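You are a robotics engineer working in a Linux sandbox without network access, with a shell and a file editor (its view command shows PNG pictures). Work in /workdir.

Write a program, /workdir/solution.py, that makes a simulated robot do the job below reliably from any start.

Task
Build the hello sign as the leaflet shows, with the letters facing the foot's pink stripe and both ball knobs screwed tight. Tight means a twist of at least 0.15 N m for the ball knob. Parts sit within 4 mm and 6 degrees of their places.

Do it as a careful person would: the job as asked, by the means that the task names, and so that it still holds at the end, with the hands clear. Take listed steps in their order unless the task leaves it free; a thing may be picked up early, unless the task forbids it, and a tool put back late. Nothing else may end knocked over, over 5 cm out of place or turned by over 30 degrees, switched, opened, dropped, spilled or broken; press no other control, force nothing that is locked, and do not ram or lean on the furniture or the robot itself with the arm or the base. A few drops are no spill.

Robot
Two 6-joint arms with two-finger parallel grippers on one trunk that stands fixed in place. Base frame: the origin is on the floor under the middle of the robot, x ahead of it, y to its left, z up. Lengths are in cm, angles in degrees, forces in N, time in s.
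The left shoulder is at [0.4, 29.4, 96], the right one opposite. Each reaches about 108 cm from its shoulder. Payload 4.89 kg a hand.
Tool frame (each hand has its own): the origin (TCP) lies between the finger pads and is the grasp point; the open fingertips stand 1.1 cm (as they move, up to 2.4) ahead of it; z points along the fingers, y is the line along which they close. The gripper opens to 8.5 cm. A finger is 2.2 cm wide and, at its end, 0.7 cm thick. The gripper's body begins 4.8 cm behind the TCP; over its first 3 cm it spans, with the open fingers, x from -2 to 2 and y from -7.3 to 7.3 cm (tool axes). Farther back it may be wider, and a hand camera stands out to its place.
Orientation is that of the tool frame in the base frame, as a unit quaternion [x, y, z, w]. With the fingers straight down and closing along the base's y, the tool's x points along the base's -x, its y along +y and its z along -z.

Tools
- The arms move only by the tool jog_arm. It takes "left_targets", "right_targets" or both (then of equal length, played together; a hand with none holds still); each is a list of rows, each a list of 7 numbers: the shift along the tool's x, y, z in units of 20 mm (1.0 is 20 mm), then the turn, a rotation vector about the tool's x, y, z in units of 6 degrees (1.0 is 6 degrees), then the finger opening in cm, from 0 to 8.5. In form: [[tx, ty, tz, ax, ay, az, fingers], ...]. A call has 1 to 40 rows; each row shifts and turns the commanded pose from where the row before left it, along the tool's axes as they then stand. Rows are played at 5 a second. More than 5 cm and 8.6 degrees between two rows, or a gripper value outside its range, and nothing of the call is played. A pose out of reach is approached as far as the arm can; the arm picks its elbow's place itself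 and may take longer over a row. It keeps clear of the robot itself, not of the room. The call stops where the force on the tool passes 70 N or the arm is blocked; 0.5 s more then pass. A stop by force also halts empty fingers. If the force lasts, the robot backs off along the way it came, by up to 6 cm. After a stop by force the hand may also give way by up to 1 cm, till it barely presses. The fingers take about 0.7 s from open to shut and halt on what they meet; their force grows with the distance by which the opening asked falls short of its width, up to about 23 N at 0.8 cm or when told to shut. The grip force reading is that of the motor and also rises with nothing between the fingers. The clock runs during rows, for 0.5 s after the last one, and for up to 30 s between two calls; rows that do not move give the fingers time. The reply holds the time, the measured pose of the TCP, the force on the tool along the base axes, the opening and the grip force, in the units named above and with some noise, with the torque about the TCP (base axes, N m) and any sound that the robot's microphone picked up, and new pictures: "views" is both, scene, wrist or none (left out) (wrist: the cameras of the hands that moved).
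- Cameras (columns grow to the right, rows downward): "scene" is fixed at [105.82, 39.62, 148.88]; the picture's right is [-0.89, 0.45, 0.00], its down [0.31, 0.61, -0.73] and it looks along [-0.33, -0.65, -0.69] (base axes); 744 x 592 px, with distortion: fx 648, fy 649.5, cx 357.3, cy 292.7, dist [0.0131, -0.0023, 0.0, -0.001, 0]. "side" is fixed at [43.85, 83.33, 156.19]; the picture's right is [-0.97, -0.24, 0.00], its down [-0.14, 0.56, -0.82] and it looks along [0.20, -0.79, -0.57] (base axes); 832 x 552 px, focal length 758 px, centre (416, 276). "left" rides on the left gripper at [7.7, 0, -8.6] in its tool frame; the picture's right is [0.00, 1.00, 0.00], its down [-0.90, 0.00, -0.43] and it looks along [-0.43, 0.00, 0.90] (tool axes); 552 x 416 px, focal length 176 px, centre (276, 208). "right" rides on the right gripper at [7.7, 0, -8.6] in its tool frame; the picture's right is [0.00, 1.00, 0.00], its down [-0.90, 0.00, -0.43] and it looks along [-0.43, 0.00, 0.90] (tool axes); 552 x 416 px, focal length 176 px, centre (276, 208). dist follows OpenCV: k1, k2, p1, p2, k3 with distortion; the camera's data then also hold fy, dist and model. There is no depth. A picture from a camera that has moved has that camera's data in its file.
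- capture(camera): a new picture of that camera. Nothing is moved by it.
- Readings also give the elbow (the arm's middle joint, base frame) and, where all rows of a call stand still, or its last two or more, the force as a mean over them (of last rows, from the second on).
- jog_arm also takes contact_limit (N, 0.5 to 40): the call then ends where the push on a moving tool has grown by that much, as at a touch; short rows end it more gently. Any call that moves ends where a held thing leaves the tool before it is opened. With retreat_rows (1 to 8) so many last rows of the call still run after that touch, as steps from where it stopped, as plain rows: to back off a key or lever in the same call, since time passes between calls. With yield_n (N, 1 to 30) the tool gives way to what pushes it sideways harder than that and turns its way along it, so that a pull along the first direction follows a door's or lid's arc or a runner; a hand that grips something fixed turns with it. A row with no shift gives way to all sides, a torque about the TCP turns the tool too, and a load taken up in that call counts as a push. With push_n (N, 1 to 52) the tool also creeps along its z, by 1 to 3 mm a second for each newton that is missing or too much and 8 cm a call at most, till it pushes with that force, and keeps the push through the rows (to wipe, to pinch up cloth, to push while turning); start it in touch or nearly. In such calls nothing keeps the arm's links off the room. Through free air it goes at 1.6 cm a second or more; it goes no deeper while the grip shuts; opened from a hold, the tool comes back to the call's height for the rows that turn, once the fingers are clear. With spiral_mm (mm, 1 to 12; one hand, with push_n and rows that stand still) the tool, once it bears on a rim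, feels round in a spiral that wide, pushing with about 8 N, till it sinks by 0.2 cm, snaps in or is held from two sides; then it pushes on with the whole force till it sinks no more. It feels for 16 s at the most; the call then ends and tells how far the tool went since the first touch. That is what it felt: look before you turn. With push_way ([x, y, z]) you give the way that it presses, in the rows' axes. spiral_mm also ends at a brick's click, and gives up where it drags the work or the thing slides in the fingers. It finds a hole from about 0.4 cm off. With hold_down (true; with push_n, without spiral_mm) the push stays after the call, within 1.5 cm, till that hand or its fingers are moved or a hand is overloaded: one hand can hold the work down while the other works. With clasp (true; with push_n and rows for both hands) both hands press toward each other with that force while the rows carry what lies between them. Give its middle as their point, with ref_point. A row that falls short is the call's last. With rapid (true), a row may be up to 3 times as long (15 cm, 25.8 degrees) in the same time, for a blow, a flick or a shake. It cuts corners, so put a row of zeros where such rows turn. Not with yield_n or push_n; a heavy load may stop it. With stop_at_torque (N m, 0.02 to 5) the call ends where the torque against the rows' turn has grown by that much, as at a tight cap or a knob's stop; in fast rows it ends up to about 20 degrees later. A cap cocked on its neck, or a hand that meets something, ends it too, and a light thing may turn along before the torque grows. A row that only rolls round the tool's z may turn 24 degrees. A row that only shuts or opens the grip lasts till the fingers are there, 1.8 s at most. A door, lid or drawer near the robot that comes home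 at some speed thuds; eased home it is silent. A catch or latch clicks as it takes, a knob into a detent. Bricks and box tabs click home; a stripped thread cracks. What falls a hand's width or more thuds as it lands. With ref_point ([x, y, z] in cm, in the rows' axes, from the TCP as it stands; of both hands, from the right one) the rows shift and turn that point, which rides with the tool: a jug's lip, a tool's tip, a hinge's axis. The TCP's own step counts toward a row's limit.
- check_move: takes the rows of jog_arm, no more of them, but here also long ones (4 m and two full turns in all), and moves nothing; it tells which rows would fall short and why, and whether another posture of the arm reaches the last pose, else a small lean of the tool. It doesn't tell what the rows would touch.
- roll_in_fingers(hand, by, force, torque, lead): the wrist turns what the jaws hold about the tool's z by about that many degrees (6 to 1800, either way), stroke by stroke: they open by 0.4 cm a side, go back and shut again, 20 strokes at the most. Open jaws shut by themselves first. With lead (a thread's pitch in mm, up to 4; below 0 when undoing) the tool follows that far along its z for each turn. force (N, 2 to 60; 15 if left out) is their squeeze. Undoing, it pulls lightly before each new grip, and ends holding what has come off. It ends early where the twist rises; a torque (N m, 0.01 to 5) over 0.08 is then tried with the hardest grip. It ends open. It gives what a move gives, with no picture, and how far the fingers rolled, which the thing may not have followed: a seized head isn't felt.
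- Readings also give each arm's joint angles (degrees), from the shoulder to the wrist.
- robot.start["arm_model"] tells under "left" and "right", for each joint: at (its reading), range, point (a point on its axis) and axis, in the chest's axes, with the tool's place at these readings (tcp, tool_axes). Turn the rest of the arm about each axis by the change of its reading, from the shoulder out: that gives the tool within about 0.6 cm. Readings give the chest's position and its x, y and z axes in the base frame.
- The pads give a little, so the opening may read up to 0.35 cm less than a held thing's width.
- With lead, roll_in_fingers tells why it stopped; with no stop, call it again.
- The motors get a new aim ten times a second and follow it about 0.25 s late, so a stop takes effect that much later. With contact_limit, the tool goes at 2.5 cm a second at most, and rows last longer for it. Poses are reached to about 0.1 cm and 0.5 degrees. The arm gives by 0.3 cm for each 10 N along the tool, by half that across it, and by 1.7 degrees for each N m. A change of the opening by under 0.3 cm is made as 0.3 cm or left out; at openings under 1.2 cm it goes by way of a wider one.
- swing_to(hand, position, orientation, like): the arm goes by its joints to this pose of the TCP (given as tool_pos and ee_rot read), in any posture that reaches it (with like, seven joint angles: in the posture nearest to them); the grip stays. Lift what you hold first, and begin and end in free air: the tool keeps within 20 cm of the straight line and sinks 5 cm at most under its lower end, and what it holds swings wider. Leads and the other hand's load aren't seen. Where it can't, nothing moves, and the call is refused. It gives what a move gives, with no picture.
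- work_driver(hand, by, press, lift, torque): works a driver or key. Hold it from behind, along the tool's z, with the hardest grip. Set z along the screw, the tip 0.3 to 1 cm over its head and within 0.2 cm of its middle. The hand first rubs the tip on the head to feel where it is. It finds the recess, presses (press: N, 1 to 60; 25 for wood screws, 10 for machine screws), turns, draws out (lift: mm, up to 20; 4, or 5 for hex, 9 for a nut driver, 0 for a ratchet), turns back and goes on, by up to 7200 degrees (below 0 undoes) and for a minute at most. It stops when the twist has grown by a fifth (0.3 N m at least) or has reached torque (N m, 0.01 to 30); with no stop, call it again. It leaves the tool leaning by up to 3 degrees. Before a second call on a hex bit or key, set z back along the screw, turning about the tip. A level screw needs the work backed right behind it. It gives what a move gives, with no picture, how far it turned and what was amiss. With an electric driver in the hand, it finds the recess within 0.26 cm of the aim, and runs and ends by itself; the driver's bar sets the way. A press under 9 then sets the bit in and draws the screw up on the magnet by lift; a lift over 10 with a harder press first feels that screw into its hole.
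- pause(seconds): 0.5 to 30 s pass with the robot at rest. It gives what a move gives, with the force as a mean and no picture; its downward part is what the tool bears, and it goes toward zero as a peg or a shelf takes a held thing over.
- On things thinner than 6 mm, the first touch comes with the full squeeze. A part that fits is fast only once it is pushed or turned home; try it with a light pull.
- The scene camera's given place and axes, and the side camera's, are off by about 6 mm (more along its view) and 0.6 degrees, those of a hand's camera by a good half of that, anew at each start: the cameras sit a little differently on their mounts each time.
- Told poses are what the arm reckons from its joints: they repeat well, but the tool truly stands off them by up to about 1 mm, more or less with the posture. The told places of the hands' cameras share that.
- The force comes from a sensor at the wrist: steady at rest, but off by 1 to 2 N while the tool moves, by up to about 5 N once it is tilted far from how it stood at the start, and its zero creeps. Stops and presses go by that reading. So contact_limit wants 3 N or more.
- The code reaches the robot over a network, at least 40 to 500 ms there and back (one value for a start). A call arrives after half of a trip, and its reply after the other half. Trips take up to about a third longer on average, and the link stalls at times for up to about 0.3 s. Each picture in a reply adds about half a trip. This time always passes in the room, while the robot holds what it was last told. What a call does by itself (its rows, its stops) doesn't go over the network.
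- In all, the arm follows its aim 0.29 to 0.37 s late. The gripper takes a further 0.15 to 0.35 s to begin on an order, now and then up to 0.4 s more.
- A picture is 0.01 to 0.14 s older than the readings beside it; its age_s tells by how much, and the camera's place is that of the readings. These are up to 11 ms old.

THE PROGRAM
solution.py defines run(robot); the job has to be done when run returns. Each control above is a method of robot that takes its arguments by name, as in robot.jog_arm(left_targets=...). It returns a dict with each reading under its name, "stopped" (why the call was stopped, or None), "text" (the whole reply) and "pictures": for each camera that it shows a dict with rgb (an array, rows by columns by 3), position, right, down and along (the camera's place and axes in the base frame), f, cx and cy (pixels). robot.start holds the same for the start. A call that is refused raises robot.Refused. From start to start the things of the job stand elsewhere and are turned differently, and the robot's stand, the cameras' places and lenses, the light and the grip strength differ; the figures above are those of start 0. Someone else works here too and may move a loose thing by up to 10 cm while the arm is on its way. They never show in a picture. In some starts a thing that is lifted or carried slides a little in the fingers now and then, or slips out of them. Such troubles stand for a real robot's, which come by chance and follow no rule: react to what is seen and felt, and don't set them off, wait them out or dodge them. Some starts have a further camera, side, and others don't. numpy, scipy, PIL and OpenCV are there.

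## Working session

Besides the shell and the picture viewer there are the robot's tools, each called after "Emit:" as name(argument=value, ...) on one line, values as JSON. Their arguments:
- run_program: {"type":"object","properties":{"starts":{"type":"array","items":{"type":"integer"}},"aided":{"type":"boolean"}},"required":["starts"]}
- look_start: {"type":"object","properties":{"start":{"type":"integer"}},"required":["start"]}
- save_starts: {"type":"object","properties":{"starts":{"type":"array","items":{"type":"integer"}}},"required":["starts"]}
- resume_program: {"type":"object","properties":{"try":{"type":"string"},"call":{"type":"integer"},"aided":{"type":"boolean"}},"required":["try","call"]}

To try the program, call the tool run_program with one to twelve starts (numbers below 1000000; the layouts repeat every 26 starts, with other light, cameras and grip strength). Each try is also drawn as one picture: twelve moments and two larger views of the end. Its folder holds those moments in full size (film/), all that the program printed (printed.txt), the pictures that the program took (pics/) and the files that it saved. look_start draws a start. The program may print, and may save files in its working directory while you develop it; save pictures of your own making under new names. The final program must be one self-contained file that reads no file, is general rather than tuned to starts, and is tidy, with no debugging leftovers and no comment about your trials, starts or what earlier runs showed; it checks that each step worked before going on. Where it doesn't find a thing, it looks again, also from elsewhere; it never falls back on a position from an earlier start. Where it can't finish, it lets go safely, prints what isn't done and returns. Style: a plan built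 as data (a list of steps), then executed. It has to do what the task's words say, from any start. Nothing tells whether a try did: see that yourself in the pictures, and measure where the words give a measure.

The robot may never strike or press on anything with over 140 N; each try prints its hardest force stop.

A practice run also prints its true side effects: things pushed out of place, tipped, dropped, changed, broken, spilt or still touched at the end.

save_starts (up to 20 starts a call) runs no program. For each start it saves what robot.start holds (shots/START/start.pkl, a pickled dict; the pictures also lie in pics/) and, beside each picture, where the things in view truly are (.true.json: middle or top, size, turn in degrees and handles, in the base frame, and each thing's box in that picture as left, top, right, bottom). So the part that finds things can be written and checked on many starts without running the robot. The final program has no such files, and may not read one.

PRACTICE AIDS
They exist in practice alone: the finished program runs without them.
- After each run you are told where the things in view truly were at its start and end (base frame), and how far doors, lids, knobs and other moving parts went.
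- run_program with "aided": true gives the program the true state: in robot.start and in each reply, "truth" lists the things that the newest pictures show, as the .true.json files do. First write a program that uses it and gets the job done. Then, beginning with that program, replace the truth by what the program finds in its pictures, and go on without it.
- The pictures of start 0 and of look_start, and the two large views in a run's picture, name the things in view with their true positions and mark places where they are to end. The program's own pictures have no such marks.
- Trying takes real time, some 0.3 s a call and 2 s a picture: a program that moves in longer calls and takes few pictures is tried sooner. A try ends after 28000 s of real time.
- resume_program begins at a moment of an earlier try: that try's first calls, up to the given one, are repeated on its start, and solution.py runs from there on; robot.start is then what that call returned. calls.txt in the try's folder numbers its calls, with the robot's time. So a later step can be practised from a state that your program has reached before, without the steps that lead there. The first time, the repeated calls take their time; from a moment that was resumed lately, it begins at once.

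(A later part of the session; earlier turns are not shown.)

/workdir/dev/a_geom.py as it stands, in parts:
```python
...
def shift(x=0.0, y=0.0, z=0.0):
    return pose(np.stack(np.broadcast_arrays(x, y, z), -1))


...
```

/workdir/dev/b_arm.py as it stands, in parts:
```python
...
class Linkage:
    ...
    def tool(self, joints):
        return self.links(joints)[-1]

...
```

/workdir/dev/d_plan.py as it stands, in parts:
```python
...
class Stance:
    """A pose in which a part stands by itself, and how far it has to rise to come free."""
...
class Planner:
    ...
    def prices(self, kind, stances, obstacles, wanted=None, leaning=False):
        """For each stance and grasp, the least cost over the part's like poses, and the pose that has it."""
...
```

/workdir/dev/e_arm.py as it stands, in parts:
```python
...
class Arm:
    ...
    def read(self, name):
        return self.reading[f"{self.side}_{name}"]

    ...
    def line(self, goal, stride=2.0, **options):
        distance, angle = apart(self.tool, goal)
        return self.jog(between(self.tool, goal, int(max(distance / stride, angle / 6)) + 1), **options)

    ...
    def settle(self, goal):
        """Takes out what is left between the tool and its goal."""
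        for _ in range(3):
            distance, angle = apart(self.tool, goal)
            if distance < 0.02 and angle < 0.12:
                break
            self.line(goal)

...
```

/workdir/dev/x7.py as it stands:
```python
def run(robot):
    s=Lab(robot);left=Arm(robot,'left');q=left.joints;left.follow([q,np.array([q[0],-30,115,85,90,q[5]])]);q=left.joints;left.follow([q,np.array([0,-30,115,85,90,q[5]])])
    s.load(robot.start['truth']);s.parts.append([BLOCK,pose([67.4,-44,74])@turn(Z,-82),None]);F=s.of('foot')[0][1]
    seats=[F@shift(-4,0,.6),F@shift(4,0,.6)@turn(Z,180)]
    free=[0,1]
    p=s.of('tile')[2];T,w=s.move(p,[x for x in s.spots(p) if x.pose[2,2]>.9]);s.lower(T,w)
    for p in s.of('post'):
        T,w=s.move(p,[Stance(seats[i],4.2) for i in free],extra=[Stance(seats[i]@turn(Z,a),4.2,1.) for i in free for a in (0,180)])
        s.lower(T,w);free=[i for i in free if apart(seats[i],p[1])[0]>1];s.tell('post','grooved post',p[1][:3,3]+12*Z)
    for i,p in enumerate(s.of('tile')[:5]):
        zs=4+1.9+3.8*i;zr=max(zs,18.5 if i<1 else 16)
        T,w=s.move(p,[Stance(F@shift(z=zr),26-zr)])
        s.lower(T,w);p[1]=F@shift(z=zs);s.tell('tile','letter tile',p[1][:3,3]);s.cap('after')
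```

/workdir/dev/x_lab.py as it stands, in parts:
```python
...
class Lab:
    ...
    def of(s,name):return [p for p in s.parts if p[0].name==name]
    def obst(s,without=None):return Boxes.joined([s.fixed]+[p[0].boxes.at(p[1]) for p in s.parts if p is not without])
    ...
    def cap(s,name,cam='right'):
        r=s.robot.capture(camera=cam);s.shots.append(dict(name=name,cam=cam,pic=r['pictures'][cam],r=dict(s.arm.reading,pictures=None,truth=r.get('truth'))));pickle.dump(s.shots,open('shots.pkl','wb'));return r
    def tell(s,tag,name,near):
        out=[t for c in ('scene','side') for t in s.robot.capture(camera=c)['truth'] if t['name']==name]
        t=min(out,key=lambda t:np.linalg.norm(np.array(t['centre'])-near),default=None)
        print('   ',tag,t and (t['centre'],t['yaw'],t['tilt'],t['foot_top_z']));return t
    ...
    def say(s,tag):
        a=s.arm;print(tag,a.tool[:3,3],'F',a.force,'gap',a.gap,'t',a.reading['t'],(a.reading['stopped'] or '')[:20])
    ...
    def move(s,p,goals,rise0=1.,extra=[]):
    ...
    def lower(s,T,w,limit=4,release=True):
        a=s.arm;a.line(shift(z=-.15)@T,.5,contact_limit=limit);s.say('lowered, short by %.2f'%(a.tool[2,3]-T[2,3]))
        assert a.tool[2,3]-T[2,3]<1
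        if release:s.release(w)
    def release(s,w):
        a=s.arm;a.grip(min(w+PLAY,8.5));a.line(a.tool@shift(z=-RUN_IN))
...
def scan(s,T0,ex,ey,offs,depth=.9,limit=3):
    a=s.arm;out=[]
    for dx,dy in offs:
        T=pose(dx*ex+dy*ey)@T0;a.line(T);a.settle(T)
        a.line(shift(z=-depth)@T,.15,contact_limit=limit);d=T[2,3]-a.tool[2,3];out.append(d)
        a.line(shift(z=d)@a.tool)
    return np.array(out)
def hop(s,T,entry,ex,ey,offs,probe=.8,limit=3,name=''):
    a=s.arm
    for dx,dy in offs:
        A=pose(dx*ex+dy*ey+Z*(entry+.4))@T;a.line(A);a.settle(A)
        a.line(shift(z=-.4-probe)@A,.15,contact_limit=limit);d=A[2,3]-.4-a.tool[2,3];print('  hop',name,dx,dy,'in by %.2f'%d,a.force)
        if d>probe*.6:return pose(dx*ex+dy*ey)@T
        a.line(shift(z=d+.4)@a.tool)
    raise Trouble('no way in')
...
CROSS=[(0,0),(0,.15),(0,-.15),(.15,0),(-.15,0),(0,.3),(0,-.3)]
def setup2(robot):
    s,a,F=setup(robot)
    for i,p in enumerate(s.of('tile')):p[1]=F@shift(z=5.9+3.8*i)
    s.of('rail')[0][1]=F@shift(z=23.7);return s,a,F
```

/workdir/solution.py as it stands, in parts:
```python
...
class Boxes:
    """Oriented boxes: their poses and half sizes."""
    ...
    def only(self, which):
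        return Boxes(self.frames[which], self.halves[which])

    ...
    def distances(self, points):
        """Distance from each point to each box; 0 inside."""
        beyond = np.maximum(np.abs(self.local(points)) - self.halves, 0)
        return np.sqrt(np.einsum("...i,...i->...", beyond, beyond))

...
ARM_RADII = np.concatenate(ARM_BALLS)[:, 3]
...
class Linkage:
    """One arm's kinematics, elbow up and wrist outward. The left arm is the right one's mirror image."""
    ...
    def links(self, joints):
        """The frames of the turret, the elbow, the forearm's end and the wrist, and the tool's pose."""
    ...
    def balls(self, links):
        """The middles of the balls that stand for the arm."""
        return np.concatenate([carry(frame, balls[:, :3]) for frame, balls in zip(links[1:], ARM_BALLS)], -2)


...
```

Emit:
resume_program(try="018_start0", call=408, aided=true)

```text
start 0: the program ran to its end; ended at 775 s after 83 calls; force stops 0; side effects: none; picture: runs/022_start0/film.png
truly, at the start (base frame, cm): sign foot middle [81.0, -16.6, 76.0], turned 12.0 degrees; grooved post middle [94.7, -9.1, 75.2], turned 179.0 degrees; grooved post middle [95.5, -41.9, 75.2], turned 0.0 degrees; letter tile middle [64.5, -18.0, 75.9], turned 99.0 degrees; letter tile middle [67.3, -27.7, 75.9], turned 105.0 degrees; letter tile middle [91.1, -3.5, 75.9], turned 89.0 degrees; letter tile middle [80.2, -28.1, 75.9], turned -84.0 degrees; letter tile middle [74.1, 12.6, 75.9], turned 170.0 degrees; top rail middle [86.7, -31.2, 74.6], turned 79.0 degrees; heart topper middle [68.5, -52.1, 78.3], turned -82.0 degrees; wooden tulip middle [67.9, -46.5, 82.3], turned -82.0 degrees; wooden tulip middle [66.3, -35.6, 79.8], turned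 -82.0 degrees; wooden tulip middle [67.0, -41.1, 81.1], turned -82.0 degrees; ball knob middle [78.0, -48.2, 75.3], turned 141.0 degrees; ball knob middle [76.3, -39.8, 75.3], turned -51.0 degrees; tile holder middle [77.5, -4.0, 75.1], turned -90.0 degrees
truly, at the end (base frame, cm): sign foot middle [81.0, -16.6, 76.0], turned 12.0 degrees; grooved post middle [84.9, -15.8, 87.0], turned -168.0 degrees; grooved post middle [77.1, -17.4, 87.0], turned 12.0 degrees; letter tile middle [81.0, -16.7, 79.9], turned 12.0 degrees; letter tile middle [81.0, -16.7, 83.7], turned 12.0 degrees; letter tile middle [81.0, -16.7, 87.5], turned 12.0 degrees; letter tile middle [81.0, -16.6, 91.3], turned 12.0 degrees; letter tile middle [81.0, -16.7, 95.1], turned 12.0 degrees; top rail middle [81.0, -16.5, 97.7], turned 12.0 degrees; heart topper middle [68.5, -52.1, 78.3], turned -82.0 degrees; wooden tulip middle [68.1, -46.6, 82.3], turned -83.0 degrees; wooden tulip middle [66.3, -35.6, 79.8], turned -82.0 degrees; wooden tulip middle [67.1, -41.2, 81.1], turned -82.0 degrees; ball knob middle [75.7, -49.8, 75.3], turned -151.0 degrees; ball knob middle [122.3, -6.2, 75.2], turned -135.0 degrees; tile holder middle [77.5, -4.0, 75.1], turned -90.0 degrees
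knob moves 40 cost 16.54664080366542 last False plan s 2.0779337882995605 tool z [-0.03 -0.2  -0.98] [ 0.04  0.03 -1.  ]
took knob [ 74.5  -41.93  77.13] F [-0.06  0.05  0.84] gap 2.72 t 648.5 
lowered, short by 0.09 [ 83.3  -44.35  77.21] F [-0.3  0.5  1.2] gap 2.72 t 666.4 stopped in row 3 (ri
knob moves 11 cost 8.317871705368736 last False plan s 1.2514338493347168 tool z [ 0.21 -0.37 -0.91] [ 0.54 -0.54 -0.64]
took knob [ 82.98 -43.61  77.23] F [0.08 0.02 2.08] gap 2.72 t 691.5 
lowered, short by 0.26 [ 76.38 -31.38  77.3 ] F [-0.1 -0.4  2.1] gap 2.72 t 711.7 stopped in row 3 (ri
knob moves 1 cost 0 last True plan s 0.017518997192382812 tool z [ 0.  0. -1.] [ 0.  0. -1.]
took knob [ 77.2  -32.3   77.65] F [-0.47 -0.51  0.43] gap 2.65 t 731.7 
touch 0.96 [ 85.27 -15.67 102.93] F [-0.2 -0.6  0.4] gap 2.65 t 745.4 stopped in row 9 (ri
    knob ([85.0, -15.7, 100.9], -130.0, 0, [99.3, 102.6])
rolled [ 85.22 -15.67 102.65] F [-0.74 -0.22 -0.08] gap 0.0 t 768.0 the grip shut on not
the grip shut on nothing 150.0 2 [0.03, -0.14, 0.0] [  9.2  51.9  31.3  83.2  90.  -32.6]
    knob ([75.7, -49.8, 75.3], -151.0, 75, [73.0, 77.5])
rolled [ 85.22 -15.67 102.65] F [-0.77 -0.25 -0.12] gap 0.0 t 771.0 the jaws are shut, a
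the jaws are shut, and hold nothing 0.0 0 [0.01, -0.11, 0.0] [  9.2  51.9  31.3  83.2  90.  -32.6]
    knob ([75.7, -49.8, 75.3], -151.0, 75, [73.0, 77.5])
rolled [ 85.22 -15.67 102.65] F [-0.74 -0.24 -0.1 ] gap 0.0 t 774.1 the jaws are shut, a
the jaws are shut, and hold nothing 0.0 0 [0.03, -0.16, 0.0] [  9.2  51.9  31.3  83.2  90.  -32.6]
    knob ([75.7, -49.8, 75.3], -151.0, 75, [73.0, 77.5])
```

```bash
cd /workdir; tail -22 runs/022_start0/log.txt | cut -c1-170 | head -8; wc -l runs/022_start0/log.txt; tail -1 runs/022_start0/calls.txt
cat > dev/x8.py <<'EOF'
def run(robot):
    s,a,F=setup2(robot);ex,ey=F[:3,0],F[:3,1]
    T0=shift(z=.3)@a.tool;xs=np.arange(-.1,.61,.1)
    for y in (-.2,0,.2):
        print('%.1f'%y,scan(s,T0,X,Y,[(x,y) for x in xs],depth=.8));s.tell('','ball knob',[85,-15,100])
EOF
./mk.sh a_geom.py b_arm.py c_kit.py d_plan.py e_arm.py x_truth.py x_lab.py x8.py; grep -n 'roll' runs/022_start0/calls.txt
```

```text
62 jog_arm jog<follow<travel<move<run 13 {} 736.5 [82.18, -24.93, 107.82] [0.0, -0.4, 0.0] 2.65 None ['hardest press of base, trunk or arm so far: 67 N', 'stops so far: 1
63 jog_arm jog<follow<travel<move<run 11 {} 739.6 [85.27, -15.67, 103.67] [-0.6, -0.8, -0.3] 2.65 None ['hardest press of base, trunk or arm so far: 67 N', 'stops so far:
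64 jog_arm jog<line<settle<travel<move 1 {} 740.6 [85.27, -15.68, 103.77] [-0.7, -1.0, -0.5] 2.65 None ['hardest press of base, trunk or arm so far: 67 N', 'stops so far:
65 jog_arm jog<line<settle<travel<move 1 {} 741.6 [85.21, -15.77, 103.87] [-0.4, -0.6, -0.5] 2.65 None ['hardest press of base, trunk or arm so far: 67 N', 'stops so far:
66 jog_arm jog<line<settle<travel<move 1 {} 742.6 [85.27, -15.68, 103.71] [-0.5, -0.8, -0.2] 2.65 None ['hardest press of base, trunk or arm so far: 67 N', 'stops so far:
67 capture cap<move<run<<module><_run_code 0 {'camera': 'right'} None None None None None []
68 jog_arm jog<line<run<<module><_run_code 12 {'contact_limit': 3} 745.4 [85.27, -15.67, 102.93] [-0.2, -0.6, 0.4] 2.65 stopped in row 9 (right hand): the force on the to
69 capture tell<run<<module><_run_code<_run_module_as_main 0 {'camera': 'scene'} None None None None None []
83 runs/022_start0/log.txt
491 774.8 s capture
480:480 768.0 s roll_in_fingers
484:484 771.0 s roll_in_fingers
488:488 774.1 s roll_in_fingers
```

```bash
cd /workdir; cp dev/x8.py dev/x9.py; python - <<'EOF'
s=open('dev/x7.py').read()
s=s[:s.index("    for i,p in enumerate(s.of('tile')[:5])")].replace("s.lower(T,w);free","s.lower(T,w) if len(free)==2 else 0;free")
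open('dev/x8.py','w').write(s)
EOF
./mk.sh a_geom.py b_arm.py c_kit.py d_plan.py e_arm.py x_truth.py x_lab.py x8.py
```

```text
(no output)
```

Emit:
run_program(starts=[0], aided=true)

```text
start 0: the program ran to its end; ended at 251 s after 158 calls; force stops 0; side effects: sg post1 is still touched; picture: runs/023_start0/film.png
truly, at the start (base frame, cm): sign foot middle [81.0, -16.6, 76.0], turned 12.0 degrees; grooved post middle [94.7, -9.1, 75.2], turned 179.0 degrees; grooved post middle [95.5, -41.9, 75.2], turned 0.0 degrees; letter tile middle [64.5, -18.0, 75.9], turned 99.0 degrees; letter tile middle [67.3, -27.7, 75.9], turned 105.0 degrees; letter tile middle [91.1, -3.5, 75.9], turned 89.0 degrees; letter tile middle [80.2, -28.1, 75.9], turned -84.0 degrees; letter tile middle [74.1, 12.6, 75.9], turned 170.0 degrees; top rail middle [86.7, -31.2, 74.6], turned 79.0 degrees; heart topper middle [68.5, -52.1, 78.3], turned -82.0 degrees; wooden tulip middle [67.9, -46.5, 82.3], turned -82.0 degrees; wooden tulip middle [66.3, -35.6, 79.8], turned -82.0 degrees; wooden tulip middle [67.0, -41.1, 81.1], turned -82.0 degrees; ball knob middle [78.0, -48.2, 75.3], turned 141.0 degrees; ball knob middle [76.3, -39.8, 75.3], turned -51.0 degrees; tile holder middle [77.5, -4.0, 75.1], turned -90.0 degrees
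truly, at the end (base frame, cm): sign foot middle [81.0, -16.6, 76.0], turned 12.0 degrees; grooved post middle [84.9, -15.8, 87.0], turned -168.0 degrees; grooved post middle [77.2, -17.6, 91.1], turned 12.0 degrees; letter tile middle [64.5, -18.0, 75.9], turned 99.0 degrees; letter tile middle [67.3, -27.7, 75.9], turned 105.0 degrees; letter tile middle [71.2, 6.7, 75.9], turned -30.0 degrees; letter tile middle [80.2, -28.1, 75.9], turned -84.0 degrees; letter tile middle [74.1, 12.6, 75.9], turned 170.0 degrees; top rail middle [86.7, -31.2, 74.6], turned 79.0 degrees; heart topper middle [68.5, -52.1, 78.3], turned -82.0 degrees; wooden tulip middle [67.9, -46.5, 82.3], turned -82.0 degrees; wooden tulip middle [66.3, -35.6, 79.8], turned -82.0 degrees; wooden tulip middle [67.0, -41.1, 81.1], turned -82.0 degrees; ball knob middle [75.7, -49.8, 75.3], turned -151.0 degrees; ball knob middle [76.3, -39.8, 75.3], turned -51.0 degrees; tile holder middle [77.5, -4.0, 75.1], turned -90.0 degrees
tile moves 6 cost 1.842411052482691 last True plan s 0.34569764137268066 tool z [ 0.26 -0.   -0.97] [-0.13  0.22 -0.97]
took tile [90.68 -3.52 77.07] F [0.02 0.06 1.  ] gap 7.45 t 26.0 
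TROUBLE the arm did not get through (stopped in row 6 (right hand): the held thing left the tool; the commanded pose is now the measured one)
[[ 0.03 -0.   -1.   91.5 ]
 [ 1.    0.    0.03  1.2 ]
 [ 0.   -1.    0.   74.6 ]
 [ 0.    0.    0.    1.  ]]
tile moves 18 cost 13.909383501048854 last False plan s 0.560239315032959 tool z [ 0.26 -0.01 -0.97] [ 0.   -0.26 -0.97]
took tile [91.27  1.22 75.9 ] F [-0.19 -0.14  0.59] gap 7.45 t 51.9 
lowered, short by 0.03 [ 86.23 -43.93  75.89] F [ 0.4 -0.5  1.6] gap 7.45 t 65.8 stopped in row 3 (ri
tile moves 1 cost 4.313217433611737 last True plan s 0.23108935356140137 tool z [ 0.   -0.71 -0.71] [ 0.35  0.61 -0.71]
took tile [ 86.33 -42.87  76.02] F [-0.32 -1.07  1.03] gap 7.45 t 92.8 
lowered, short by 0.03 [70.59  5.52 77.3 ] F [-1.   1.3  3. ] gap 7.45 t 107.4 
post moves 40 cost 12.141004359832449 last False plan s 0.10574650764465332 tool z [ 0.28 -0.   -0.96] [ 0.  0. -1.]
took post [94.16 -7.41 77.41] F [-0.81 -0.08  3.82] gap 2.04 t 128.7 
lowered, short by 0.65 [ 87.36 -45.53  77.31] F [0.7 0.  0.6] gap 2.01 t 142.3 stopped in row 3 (ri
post moves 16 cost 3.076392641152118 last True plan s 0.02215433120727539 tool z [-0.25 -0.43 -0.87] [-0.18  0.85 -0.5 ]
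took post [ 87.81 -44.74  76.85] F [-0.12 -0.99  1.21] gap 2.01 t 165.9 
lowered, short by -0.01 [ 85.32 -17.37  89.57] F [-1.6  2.   0.9] gap 2.01 t 179.3 stopped in row 9 (ri
    post ([84.9, -15.8, 87.0], -168.0, 0, [74.6, 99.3])
post moves 2 cost 10.698291026740423 last False plan s 0.0845792293548584 tool z [ 0. -0. -1.] [ 0.  0. -1.]
took post [ 95.52 -43.55  76.73] F [-0.06 -0.12  0.84] gap 2.01 t 200.2 
lowered, short by 0.21 [ 89.27 -45.28  76.87] F [ 0.2 -0.9  1.2] gap 2.01 t 214.6 stopped in row 3 (ri
post moves 3 cost 2.530791026740486 last True plan s 0.013486385345458984 tool z [-0.   -0.71 -0.71] [ 0.15 -0.69 -0.71]
took post [ 89.28 -43.83  76.8 ] F [-0.81 -1.58  3.33] gap 2.01 t 235.9 
    post ([77.2, -17.6, 91.1], 12.0, 3, [78.7, 103.5])
```

```bash
cd /workdir; d=$(ls -d runs/*_start0 | tail -1); grep -n -B4 -A1 -m1 hardest $d/log.txt | cut -c1-330
```

```text
(no output)
```

```bash
cd /workdir; cat > /tmp/d2.py <<'EOF'
exec(open('/workdir/solution.py').read())
L=Linkage('right',pickle.load(open('/workdir/shots/0/start.pkl','rb')))
for q0,q1,gap,ob,load,path,t in pickle.load(open('/workdir/runs/016_start0/paths.pkl','rb')):
    Q=np.vstack([np.linspace(a,b,30) for a,b in zip(path,path[1:])]);ln=L.links(Q);B=L.balls(ln);ob=Boxes(**ob)
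    d=ob.only(slice(0,7)).distances(B)-ARM_RADII[:,None]
    print(len(path),'%.2fs'%t,ln[-1][-1,:3,3],'arm',d.min((0,1)).round(1),'ball',np.unravel_index(d.argmin(),d.shape)[1])
EOF
python /tmp/d2.py; awk 'NR>1{d=$2-p; if(d>4.5)printf "%s:%.1f ",$1,d} {p=$2}' runs/016_start0/calls.txt; sed -n 84,92p runs/016_start0/calls.txt | tr '\n' ' '
```

```text
2 0.01s [89.53 -3.47 81.39] arm [17.4  3.5 36.1 27.1 14.4 22.4 29.7] ball 12
3 0.05s [71.45  6.44 78.04] arm [13.9 26.7 34.9 19.9 13.6 19.8 27.6] ball 21
3 0.04s [92.92 -7.42 81.52] arm [17.4 25.6 33.  23.  15.6 18.8 28.3] ball 21
4 0.07s [ 87.3  -45.57  77.66] arm [13.9  1.1 30.3 28.9 15.4 15.7 32. ] ball 12
3 0.03s [ 88.91 -42.77  80.79] arm [15.3  1.  26.3 55.3 37.9 12.3 42.6] ball 12
5 0.10s [ 85.26 -17.42  93.78] arm [12.3  5.1 26.7 53.2 37.7 11.8 42.9] ball 12
3 0.03s [ 95.5  -43.55  81.16] arm [17.7  2.5 26.3 55.9 41.  10.6 44.2] ball 12
3 0.07s [ 89.3  -45.3   77.66] arm [14.1  1.2 26.4 60.9 49.3  8.9 44. ] ball 12
3 0.02s [ 89.58 -43.13  81.16] arm [17.7  3.  29.2 63.8 49.7 15.7 44.1] ball 12
3 0.03s [ 92.3  -39.1   77.66] arm [14.   3.1 29.5 59.  45.7 11.9 43.8] ball 12
3 0.04s [ 88.3  -46.03  81.16] arm [17.6  0.6 29.4 59.7 45.5 13.7 43.7] ball 12
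4 0.09s [ 89.3  -45.3   77.66] arm [14.2  0.6 32.5 63.1 49.  14.1 43.8] ball 12
4 0.08s [ 89.3  -40.58  79.92] arm [12.   1.  32.5 44.7 29.4 14.  39.5] ball 12
4 0.21s [ 76.77 -15.93  94.33] arm [ 9.7  8.1 31.3 34.5 24.6 12.7 28.8] ball 12
4:6.3 16:5.1 48:5.4 116:5.8 128:4.6 138:6.5 152:6.6 84 133.9 s jog_arm 85 134.9 s jog_arm 86 138.1 s jog_arm 87 140.5 s jog_arm 88 142.2 s jog_arm 89 142.4 s capture 90 142.7 s capture 91 142.9 s capture 92 145.2 s jog_arm 
```

```bash
cd /workdir
sed -i 's/if distance < 0.02 and angle < 0.12:/if distance < 0.06 and angle < 0.3:/' dev/e_arm.py
./mk.sh a_geom.py b_arm.py c_kit.py d_plan.py e_arm.py x_truth.py x_lab.py x9.py
```

```text
(no output)
```

Emit:
resume_program(try="022_start0", call=476, aided=true)

```text
start 0: the program ran to its end; ended at 886 s after 116 calls; force stops 0; side effects: sg ball1 is still touched; picture: runs/024_start0/film.png
truly, at the start (base frame, cm): sign foot middle [81.0, -16.6, 76.0], turned 12.0 degrees; grooved post middle [94.7, -9.1, 75.2], turned 179.0 degrees; grooved post middle [95.5, -41.9, 75.2], turned 0.0 degrees; letter tile middle [64.5, -18.0, 75.9], turned 99.0 degrees; letter tile middle [67.3, -27.7, 75.9], turned 105.0 degrees; letter tile middle [91.1, -3.5, 75.9], turned 89.0 degrees; letter tile middle [80.2, -28.1, 75.9], turned -84.0 degrees; letter tile middle [74.1, 12.6, 75.9], turned 170.0 degrees; top rail middle [86.7, -31.2, 74.6], turned 79.0 degrees; heart topper middle [68.5, -52.1, 78.3], turned -82.0 degrees; wooden tulip middle [67.9, -46.5, 82.3], turned -82.0 degrees; wooden tulip middle [66.3, -35.6, 79.8], turned -82.0 degrees; wooden tulip middle [67.0, -41.1, 81.1], turned -82.0 degrees; ball knob middle [78.0, -48.2, 75.3],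 turned 141.0 degrees; ball knob middle [76.3, -39.8, 75.3], turned -51.0 degrees; tile holder middle [77.5, -4.0, 75.1], turned -90.0 degrees
truly, at the end (base frame, cm): sign foot middle [81.0, -16.6, 76.0], turned 12.0 degrees; grooved post middle [85.1, -15.7, 87.6], turned -168.0 degrees; grooved post middle [77.2, -17.4, 87.0], turned 12.0 degrees; letter tile middle [81.0, -16.7, 79.9], turned 12.0 degrees; letter tile middle [81.1, -16.7, 83.7], turned 12.0 degrees; letter tile middle [81.1, -16.6, 87.5], turned 12.0 degrees; letter tile middle [81.1, -16.6, 91.3], turned 12.0 degrees; letter tile middle [81.1, -16.6, 95.1], turned 12.0 degrees; top rail middle [81.2, -16.5, 98.1], turned 13.0 degrees; heart topper middle [68.5, -52.1, 78.3], turned -82.0 degrees; wooden tulip middle [68.1, -46.6, 82.3], turned -83.0 degrees; wooden tulip middle [66.3, -35.6, 79.8], turned -82.0 degrees; wooden tulip middle [67.0, -41.1, 81.1], turned -82.0 degrees; ball knob middle [75.7, -49.8, 75.3], turned -151.0 degrees; ball knob middle [85.6, -15.5, 101.2], turned -152.0 degrees; tile holder middle [77.5, -4.0, 75.1], turned -90.0 degrees
-0.2 [0.33 0.31 0.29 0.3  0.69 0.69 0.68 0.7 ]
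     ([85.6, -15.9, 101.1], -150.0, 1, [99.4, 102.7])
0.0 [0.67 0.67 0.68 0.67 0.68 0.68 0.67 0.66]
     ([85.6, -15.7, 101.2], -151.0, 1, [99.5, 102.8])
0.2 [0.65 0.65 0.66 0.64 0.65 0.66 0.66 0.65]
     ([85.6, -15.4, 101.1], -152.0, 1, [99.5, 102.8])
```

```bash
cd /workdir; grep -n contact_limit runs/024_start0/log.txt | head -5 | cut -c1-120
cat > dev/x8.py <<'EOF'
def run(robot):
    s,a,F=setup2(robot);ex,ey=F[:3,0],F[:3,1]
    a.line(shift(-.05,.2)@a.tool);s.say('start');s.tell('knob','ball knob',[85,-15,100])
    for i in range(6):
        a.reading=s.robot.roll_in_fingers(hand='right',by=720,force=15,lead=1.0,torque=.25);s.say('rolled');print(a.reading['stopped'],a.reading.get('fingers rolled'),a.reading.get('strokes'),a.read('wrist_torque'),a.joints);s.tell('knob','ball knob',[85,-15,100]);s.cap('k')
        if a.reading['fingers rolled']<700:break
    print(a.reading['text'][:500])
EOF
./mk.sh a_geom.py b_arm.py c_kit.py d_plan.py e_arm.py x_truth.py x_lab.py x8.py
```

```text
2:2 jog_arm jog<line<scan<run<<module> 6 {'contact_limit': 3} 748.1 [85.22, -15.84, 102.75] [-0.3, -0.1, 0.6] 2.65 stopp
7:7 jog_arm jog<line<scan<run<<module> 6 {'contact_limit': 3} 754.0 [85.31, -15.9, 102.77] [-0.4, -0.2, 0.9] 2.65 stoppe
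13:13 jog_arm jog<line<scan<run<<module> 6 {'contact_limit': 3} 760.8 [85.4, -15.92, 102.79] [-0.9, -0.2, 1.1] 2.65 stop
19:19 jog_arm jog<line<scan<run<<module> 6 {'contact_limit': 3} 767.5 [85.48, -15.96, 102.78] [-1.0, 0.1, 0.8] 2.65 stop
25:25 jog_arm jog<line<scan<run<<module> 6 {'contact_limit': 3} 774.7 [85.55, -15.83, 102.39] [-0.7, -0.1, 1.3] 2.58 Non
```

Emit:
resume_program(try="024_start0", call=501, aided=true)

```text
start 0: the program ran to its end; ended at 953 s after 19 calls; force stops 0; side effects: none; picture: runs/025_start0/film.png
truly, at the start (base frame, cm): sign foot middle [81.0, -16.6, 76.0], turned 12.0 degrees; grooved post middle [94.7, -9.1, 75.2], turned 179.0 degrees; grooved post middle [95.5, -41.9, 75.2], turned 0.0 degrees; letter tile middle [64.5, -18.0, 75.9], turned 99.0 degrees; letter tile middle [67.3, -27.7, 75.9], turned 105.0 degrees; letter tile middle [91.1, -3.5, 75.9], turned 89.0 degrees; letter tile middle [80.2, -28.1, 75.9], turned -84.0 degrees; letter tile middle [74.1, 12.6, 75.9], turned 170.0 degrees; top rail middle [86.7, -31.2, 74.6], turned 79.0 degrees; heart topper middle [68.5, -52.1, 78.3], turned -82.0 degrees; wooden tulip middle [67.9, -46.5, 82.3], turned -82.0 degrees; wooden tulip middle [66.3, -35.6, 79.8], turned -82.0 degrees; wooden tulip middle [67.0, -41.1, 81.1], turned -82.0 degrees; ball knob middle [78.0, -48.2, 75.3], turned 141.0 degrees; ball knob middle [76.3, -39.8, 75.3], turned -51.0 degrees; tile holder middle [77.5, -4.0, 75.1], turned -90.0 degrees
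truly, at the end (base frame, cm): sign foot middle [81.0, -16.6, 76.0], turned 12.0 degrees; grooved post middle [85.0, -15.8, 87.0], turned -168.0 degrees; grooved post middle [77.1, -17.5, 87.0], turned 12.0 degrees; letter tile middle [81.0, -16.7, 79.9], turned 12.0 degrees; letter tile middle [81.1, -16.7, 83.7], turned 13.0 degrees; letter tile middle [81.1, -16.7, 87.5], turned 13.0 degrees; letter tile middle [81.1, -16.7, 91.3], turned 14.0 degrees; letter tile middle [81.1, -16.8, 95.1], turned 14.0 degrees; top rail middle [81.1, -16.8, 97.7], turned 13.0 degrees; heart topper middle [68.5, -52.1, 78.3], turned -82.0 degrees; wooden tulip middle [68.1, -46.6, 82.3], turned -83.0 degrees; wooden tulip middle [66.3, -35.6, 79.8], turned -82.0 degrees; wooden tulip middle [67.0, -41.1, 81.1], turned -82.0 degrees; ball knob middle [75.7, -49.8, 75.3], turned -151.0 degrees; ball knob middle [85.4, -15.7, 99.9], turned -162.0 degrees; tile holder middle [77.5, -4.0, 75.1], turned -90.0 degrees
start [ 85.52 -15.71 102.39] F [-0.4 -1.   3.1] gap 2.58 t 775.7 
    knob ([85.2, -15.7, 100.5], -150.0, 0, [98.9, 102.2])
rolled [ 85.39 -15.69 102.18] F [-0.69 -0.26  0.4 ] gap 3.88 t 829.3 
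None 720.0 6 [-0.01, -0.1, -0.01] [ 9.1 52.2 31.5 83.7 90.  -2.8]
    knob ([85.3, -15.7, 100.3], -150.0, 0, [98.7, 102.0])
rolled [ 85.36 -15.67 101.98] F [-0.32 -0.07  0.63] gap 3.88 t 882.8 
None 720.0 6 [0.0, -0.04, -0.01] [ 8.9 51.6 32.9 84.8 89.2 -3.3]
    knob ([85.3, -15.7, 100.1], -149.0, 0, [98.5, 101.8])
rolled [ 85.33 -15.7  101.9 ] F [-0.8  -0.74  0.01] gap 3.88 t 938.1 
None 720.0 6 [0.08, -0.13, 0.0] [ 8.8 51.3 33.7 85.4 88.8 -3.8]
    knob ([85.3, -15.6, 99.9], -150.0, 0, [98.3, 101.6])
rolled [ 85.34 -15.74 101.94] F [-0.98 -0.03  0.23] gap 3.91 t 952.4 the twist at the wri
the twist at the wrist rose to the torque asked for 1.0 2 [0.02, -0.16, -0.01] [ 8.7 51.4 33.4 85.1 88.7  6.3]
    knob ([85.4, -15.7, 99.9], -162.0, 0, [98.3, 101.6])
t: 952.4
left_tool_pos: [33.79, 28.64, 112.01]
left_ee_rot: [-0.204, 0.979, -0.001, -0.001]
left_contact_force: [-0.1, 0.1, -0.3]
left_mean force: [-0.12, -0.09, -0.45]
left_wrist_torque: [-0.04, -0.02, -0.01]
left_finger_gap: 8.53
left_grasp_force: 0.0
left_joint angles: [-0.2, -30.0, 0.0, 115.0, 84.9, 89.9, 23.4]
left_elbow: [-15.29, 41.2, 132.81]
right_tool_pos: [85.34, -15.74, 101.94]
right_ee_rot: [-0.021, 1.0, 0.011, 0.001]
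right_contact_force: [-1.2, -0.2, 0.0]
right_mean force: [-0.98, -
```

```bash
cd /workdir
cat > dev/x8.py <<'EOF'
def run(robot):
    s,a,F=setup2(robot);ex,ey=F[:3,0],F[:3,1]
    s.of('knob')[1][1]=F@shift(4.35,0,26.2);a.line(shift(z=5)@a.tool)
    for p,(x,y) in zip(s.of('tulip'),[(-8,-2.1),(8,0),(-8,2.1)]):
        T,w=s.move(p,[Stance(F@shift(x,y,.6),4.2)],rise0=3.4);s.tell('tulip','wooden tulip',p[1][:3,3]+8*Z)
        T=hop(s,T,3.4,ex,ey,CROSS);a.line(shift(z=-.2)@T,.4,contact_limit=4);s.say('down %.2f'%(a.tool[2,3]-T[2,3]));s.release(w);s.tell('tulip','wooden tulip',p[1][:3,3]+5*Z);s.cap('after')
    p=s.of('heart')[0]
    T,w=s.move(p,[Stance(F@shift(z=23.2),2.)],rise0=2);s.tell('heart','heart topper',p[1][:3,3])
    T=hop(s,T,1.1,ex,ey,CROSS,probe=.6);a.line(shift(z=-.3)@T,.2,contact_limit=4);s.say('down %.2f'%(a.tool[2,3]-T[2,3]));s.release(w);s.tell('heart','heart topper',p[1][:3,3]);s.cap('after')
EOF
./mk.sh a_geom.py b_arm.py c_kit.py d_plan.py e_arm.py x_truth.py x_lab.py x8.py; tail -1 runs/025_start0/calls.txt
cat > /tmp/d1.py <<'EOF'
exec(open('/workdir/solution.py').read())
class R: start=pickle.load(open('/workdir/shots/0/start.pkl','rb'));Refused=Exception
import os;os.chdir('/tmp')
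s,a,F=setup2(R);s.of('knob')[1][1]=F@shift(4.35,0,26.2)
for p,G,r in zip(s.of('tulip')+s.of('heart'),[F@shift(-8,-2.1,.6),F@shift(8,0,.6),F@shift(-8,2.1,.6),F@shift(z=23.2)],[3.4]*3+[2]):
    ob=s.obst(p);print(s.pl.prices(p[0],[Stance(p[1],r)],ob)[0],s.pl.prices(p[0],[Stance(G,r+.8)],ob)[0]);p[1]=G
EOF
python /tmp/d1.py
```

```text
520 953.2 s capture
[[1.86 2.79 1.19 1.19 1.19 1.19 2.79 1.86 1.19 1.2  0.67 0.67 0.3  0.3  0.07 0.07 0.   0.   0.07 0.07 0.3  0.3  0.67 0.67 1.2  1.19]] [[ inf 2.99 1.71 1.71 1.71 1.71 2.99  inf 1.19 1.19 0.67 0.67 0.3  1.7   inf  inf  inf  inf  inf  inf 1.7  0.3  0.67 0.67 1.19 1.19]]
[[1.86 2.94 1.19 1.19 1.19 1.19 2.94 1.86 1.19 1.19 0.67 0.67 0.3  0.3  0.07 0.07 0.   0.   0.07 0.07 0.3  0.3  0.67 0.67 1.19 1.19]] [[ inf  inf 2.51 2.51 2.51 2.51  inf  inf  inf  inf  inf  inf  inf  inf  inf  inf  inf  inf  inf  inf  inf  inf  inf  inf  inf  inf]]
[[1.86 2.76 1.19 1.38 1.38 1.19 2.76 1.86 1.19 1.37 0.67 0.67 0.3  0.3  0.07 0.07 0.12 0.12 0.07 0.07 0.3  0.3  0.67 0.67 1.37 1.19]] [[1.89 2.74 1.25 1.3  1.3  1.25 2.74 1.89 1.19 1.3  0.67 0.67 0.3  0.3  0.34 0.86  inf  inf 0.86 0.34 0.3  0.3  0.67 0.67 1.3  1.19]]
[[ inf  inf 0.87 0.87 0.39 0.39 0.08 0.08  inf  inf 0.08 0.08 0.39 0.39 0.87 0.87  inf  inf  inf  inf  inf  inf  inf  inf  inf  inf  inf  inf  inf  inf  inf  inf  inf
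   inf  inf  inf]] [[1.36  inf 0.82  inf 0.35  inf 0.07  inf 0.   0.    inf 0.07  inf 0.35  inf 0.82  inf 1.36  inf  inf  inf  inf  inf  inf  inf  inf  inf  inf  inf  inf  inf  inf  inf
   inf  inf  inf]]
```

Emit:
resume_program(try="025_start0", call=520, aided=true)

```text
start 0: the program ran to its end; ended at 1108 s after 112 calls; force stops 0; side effects: none; picture: runs/026_start0/film.png
truly, at the start (base frame, cm): sign foot middle [81.0, -16.6, 76.0], turned 12.0 degrees; grooved post middle [94.7, -9.1, 75.2], turned 179.0 degrees; grooved post middle [95.5, -41.9, 75.2], turned 0.0 degrees; letter tile middle [64.5, -18.0, 75.9], turned 99.0 degrees; letter tile middle [67.3, -27.7, 75.9], turned 105.0 degrees; letter tile middle [91.1, -3.5, 75.9], turned 89.0 degrees; letter tile middle [80.2, -28.1, 75.9], turned -84.0 degrees; letter tile middle [74.1, 12.6, 75.9], turned 170.0 degrees; top rail middle [86.7, -31.2, 74.6], turned 79.0 degrees; heart topper middle [68.5, -52.1, 78.3], turned -82.0 degrees; wooden tulip middle [67.9, -46.5, 82.3], turned -82.0 degrees; wooden tulip middle [66.3, -35.6, 79.8], turned -82.0 degrees; wooden tulip middle [67.0, -41.1, 81.1], turned -82.0 degrees; ball knob middle [78.0, -48.2, 75.3], turned 141.0 degrees; ball knob middle [76.3, -39.8, 75.3], turned -51.0 degrees; tile holder middle [77.5, -4.0, 75.1], turned -90.0 degrees
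truly, at the end (base frame, cm): sign foot middle [81.0, -16.6, 76.0], turned 12.0 degrees; grooved post middle [85.0, -15.8, 87.0], turned -169.0 degrees; grooved post middle [77.1, -17.5, 87.0], turned 12.0 degrees; letter tile middle [81.0, -16.7, 79.9], turned 12.0 degrees; letter tile middle [81.0, -16.7, 83.7], turned 12.0 degrees; letter tile middle [81.1, -16.7, 87.5], turned 13.0 degrees; letter tile middle [81.1, -16.7, 91.3], turned 13.0 degrees; letter tile middle [81.1, -16.7, 95.1], turned 13.0 degrees; top rail middle [81.1, -16.7, 97.7], turned 13.0 degrees; heart topper middle [81.1, -16.7, 99.5], turned 12.0 degrees; wooden tulip middle [72.6, -16.1, 82.3], turned 50.0 degrees; wooden tulip middle [73.8, -20.2, 79.8], turned -4.0 degrees; wooden tulip middle [88.9, -15.0, 81.0], turned -178.0 degrees; ball knob middle [75.7, -49.8, 75.3], turned -151.0 degrees; ball knob middle [85.3, -15.7, 99.9], turned -163.0 degrees; tile holder middle [77.5, -4.0, 75.1], turned -90.0 degrees
tulip moves 18 cost 2.095041322314049 last True plan s 0.09871530532836914 tool z [ 0.13 -0.48 -0.87] [ 0.49  0.1  -0.87]
took tulip [ 66.1  -34.84  85.18] F [-0.86 -0.87  1.18] gap 2.35 t 969.9 
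    tulip ([73.6, -20.3, 84.1], 5.0, 0, [78.8, 89.3])
  hop  0 0 in by 0.82 [-1.7  1.2  1. ]
down 0.38 [ 72.85 -20.53  85.56] F [-0.2  0.8  0.2] gap 2.35 t 988.4 stopped in row 7 (ri
    tulip ([73.8, -20.2, 79.8], -4.0, 0, [74.6, 85.0])
tulip moves 4 cost 3.701761382065925 last True plan s 0.04546666145324707 tool z [-0.84 -0.22 -0.5 ] [-0.18  0.85 -0.5 ]
took tulip [ 68.35 -40.77  83.26] F [-1.97 -0.91 -0.21] gap 0.61 t 1006.2 
    tulip ([88.9, -14.9, 85.3], -178.0, 1, [78.8, 91.7])
  hop  0 0 in by 0.88 [-2.3  1.7 -0.6]
down 0.03 [ 89.16 -16.36  83.24] F [-2.   1.6  0.2] gap 0.61 t 1027.8 stopped in row 7 (ri
    tulip ([88.8, -15.0, 81.1], -178.0, 1, [74.6, 87.5])
tulip moves 24 cost 1.9160421979978386 last True plan s 0.09606051445007324 tool z [-0.22 -0.13 -0.97] [ 0.25 -0.08 -0.97]
took tulip [ 68.23 -46.26  90.39] F [-1.43 -0.39  0.62] gap 2.35 t 1044.3 
    tulip ([72.6, -16.3, 86.5], 50.0, 2, [78.8, 94.3])
  hop  0 0 in by 0.75 [-1.6 -0.7  0.5]
down 0.05 [ 72.33 -16.08  90.39] F [-0.4  0.5  0.7] gap 2.35 t 1066.7 stopped in row 8 (ri
    tulip ([72.6, -16.1, 82.3], 50.0, 1, [74.6, 90.0])
heart moves 6 cost 0.4504260155718663 last True plan s 0.011493444442749023 tool z [ 0.04 -0.26 -0.97] [ 0.25  0.05 -0.97]
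took heart [ 68.48 -51.65  80.95] F [-1.39 -1.29  1.28] gap 1.19 t 1086.0 
    heart ([81.0, -16.6, 101.5], 12.0, 0, [99.2, 103.7])
  hop  0 0 in by 0.63 [-1.1  0.   0.4]
down 0.02 [ 80.54 -16.66 102.09] F [-0.7 -0.6  0.9] gap 1.19 t 1103.5 stopped in row 4 (ri
    heart ([81.1, -16.7, 99.5], 12.0, 0, [97.2, 101.7])
```

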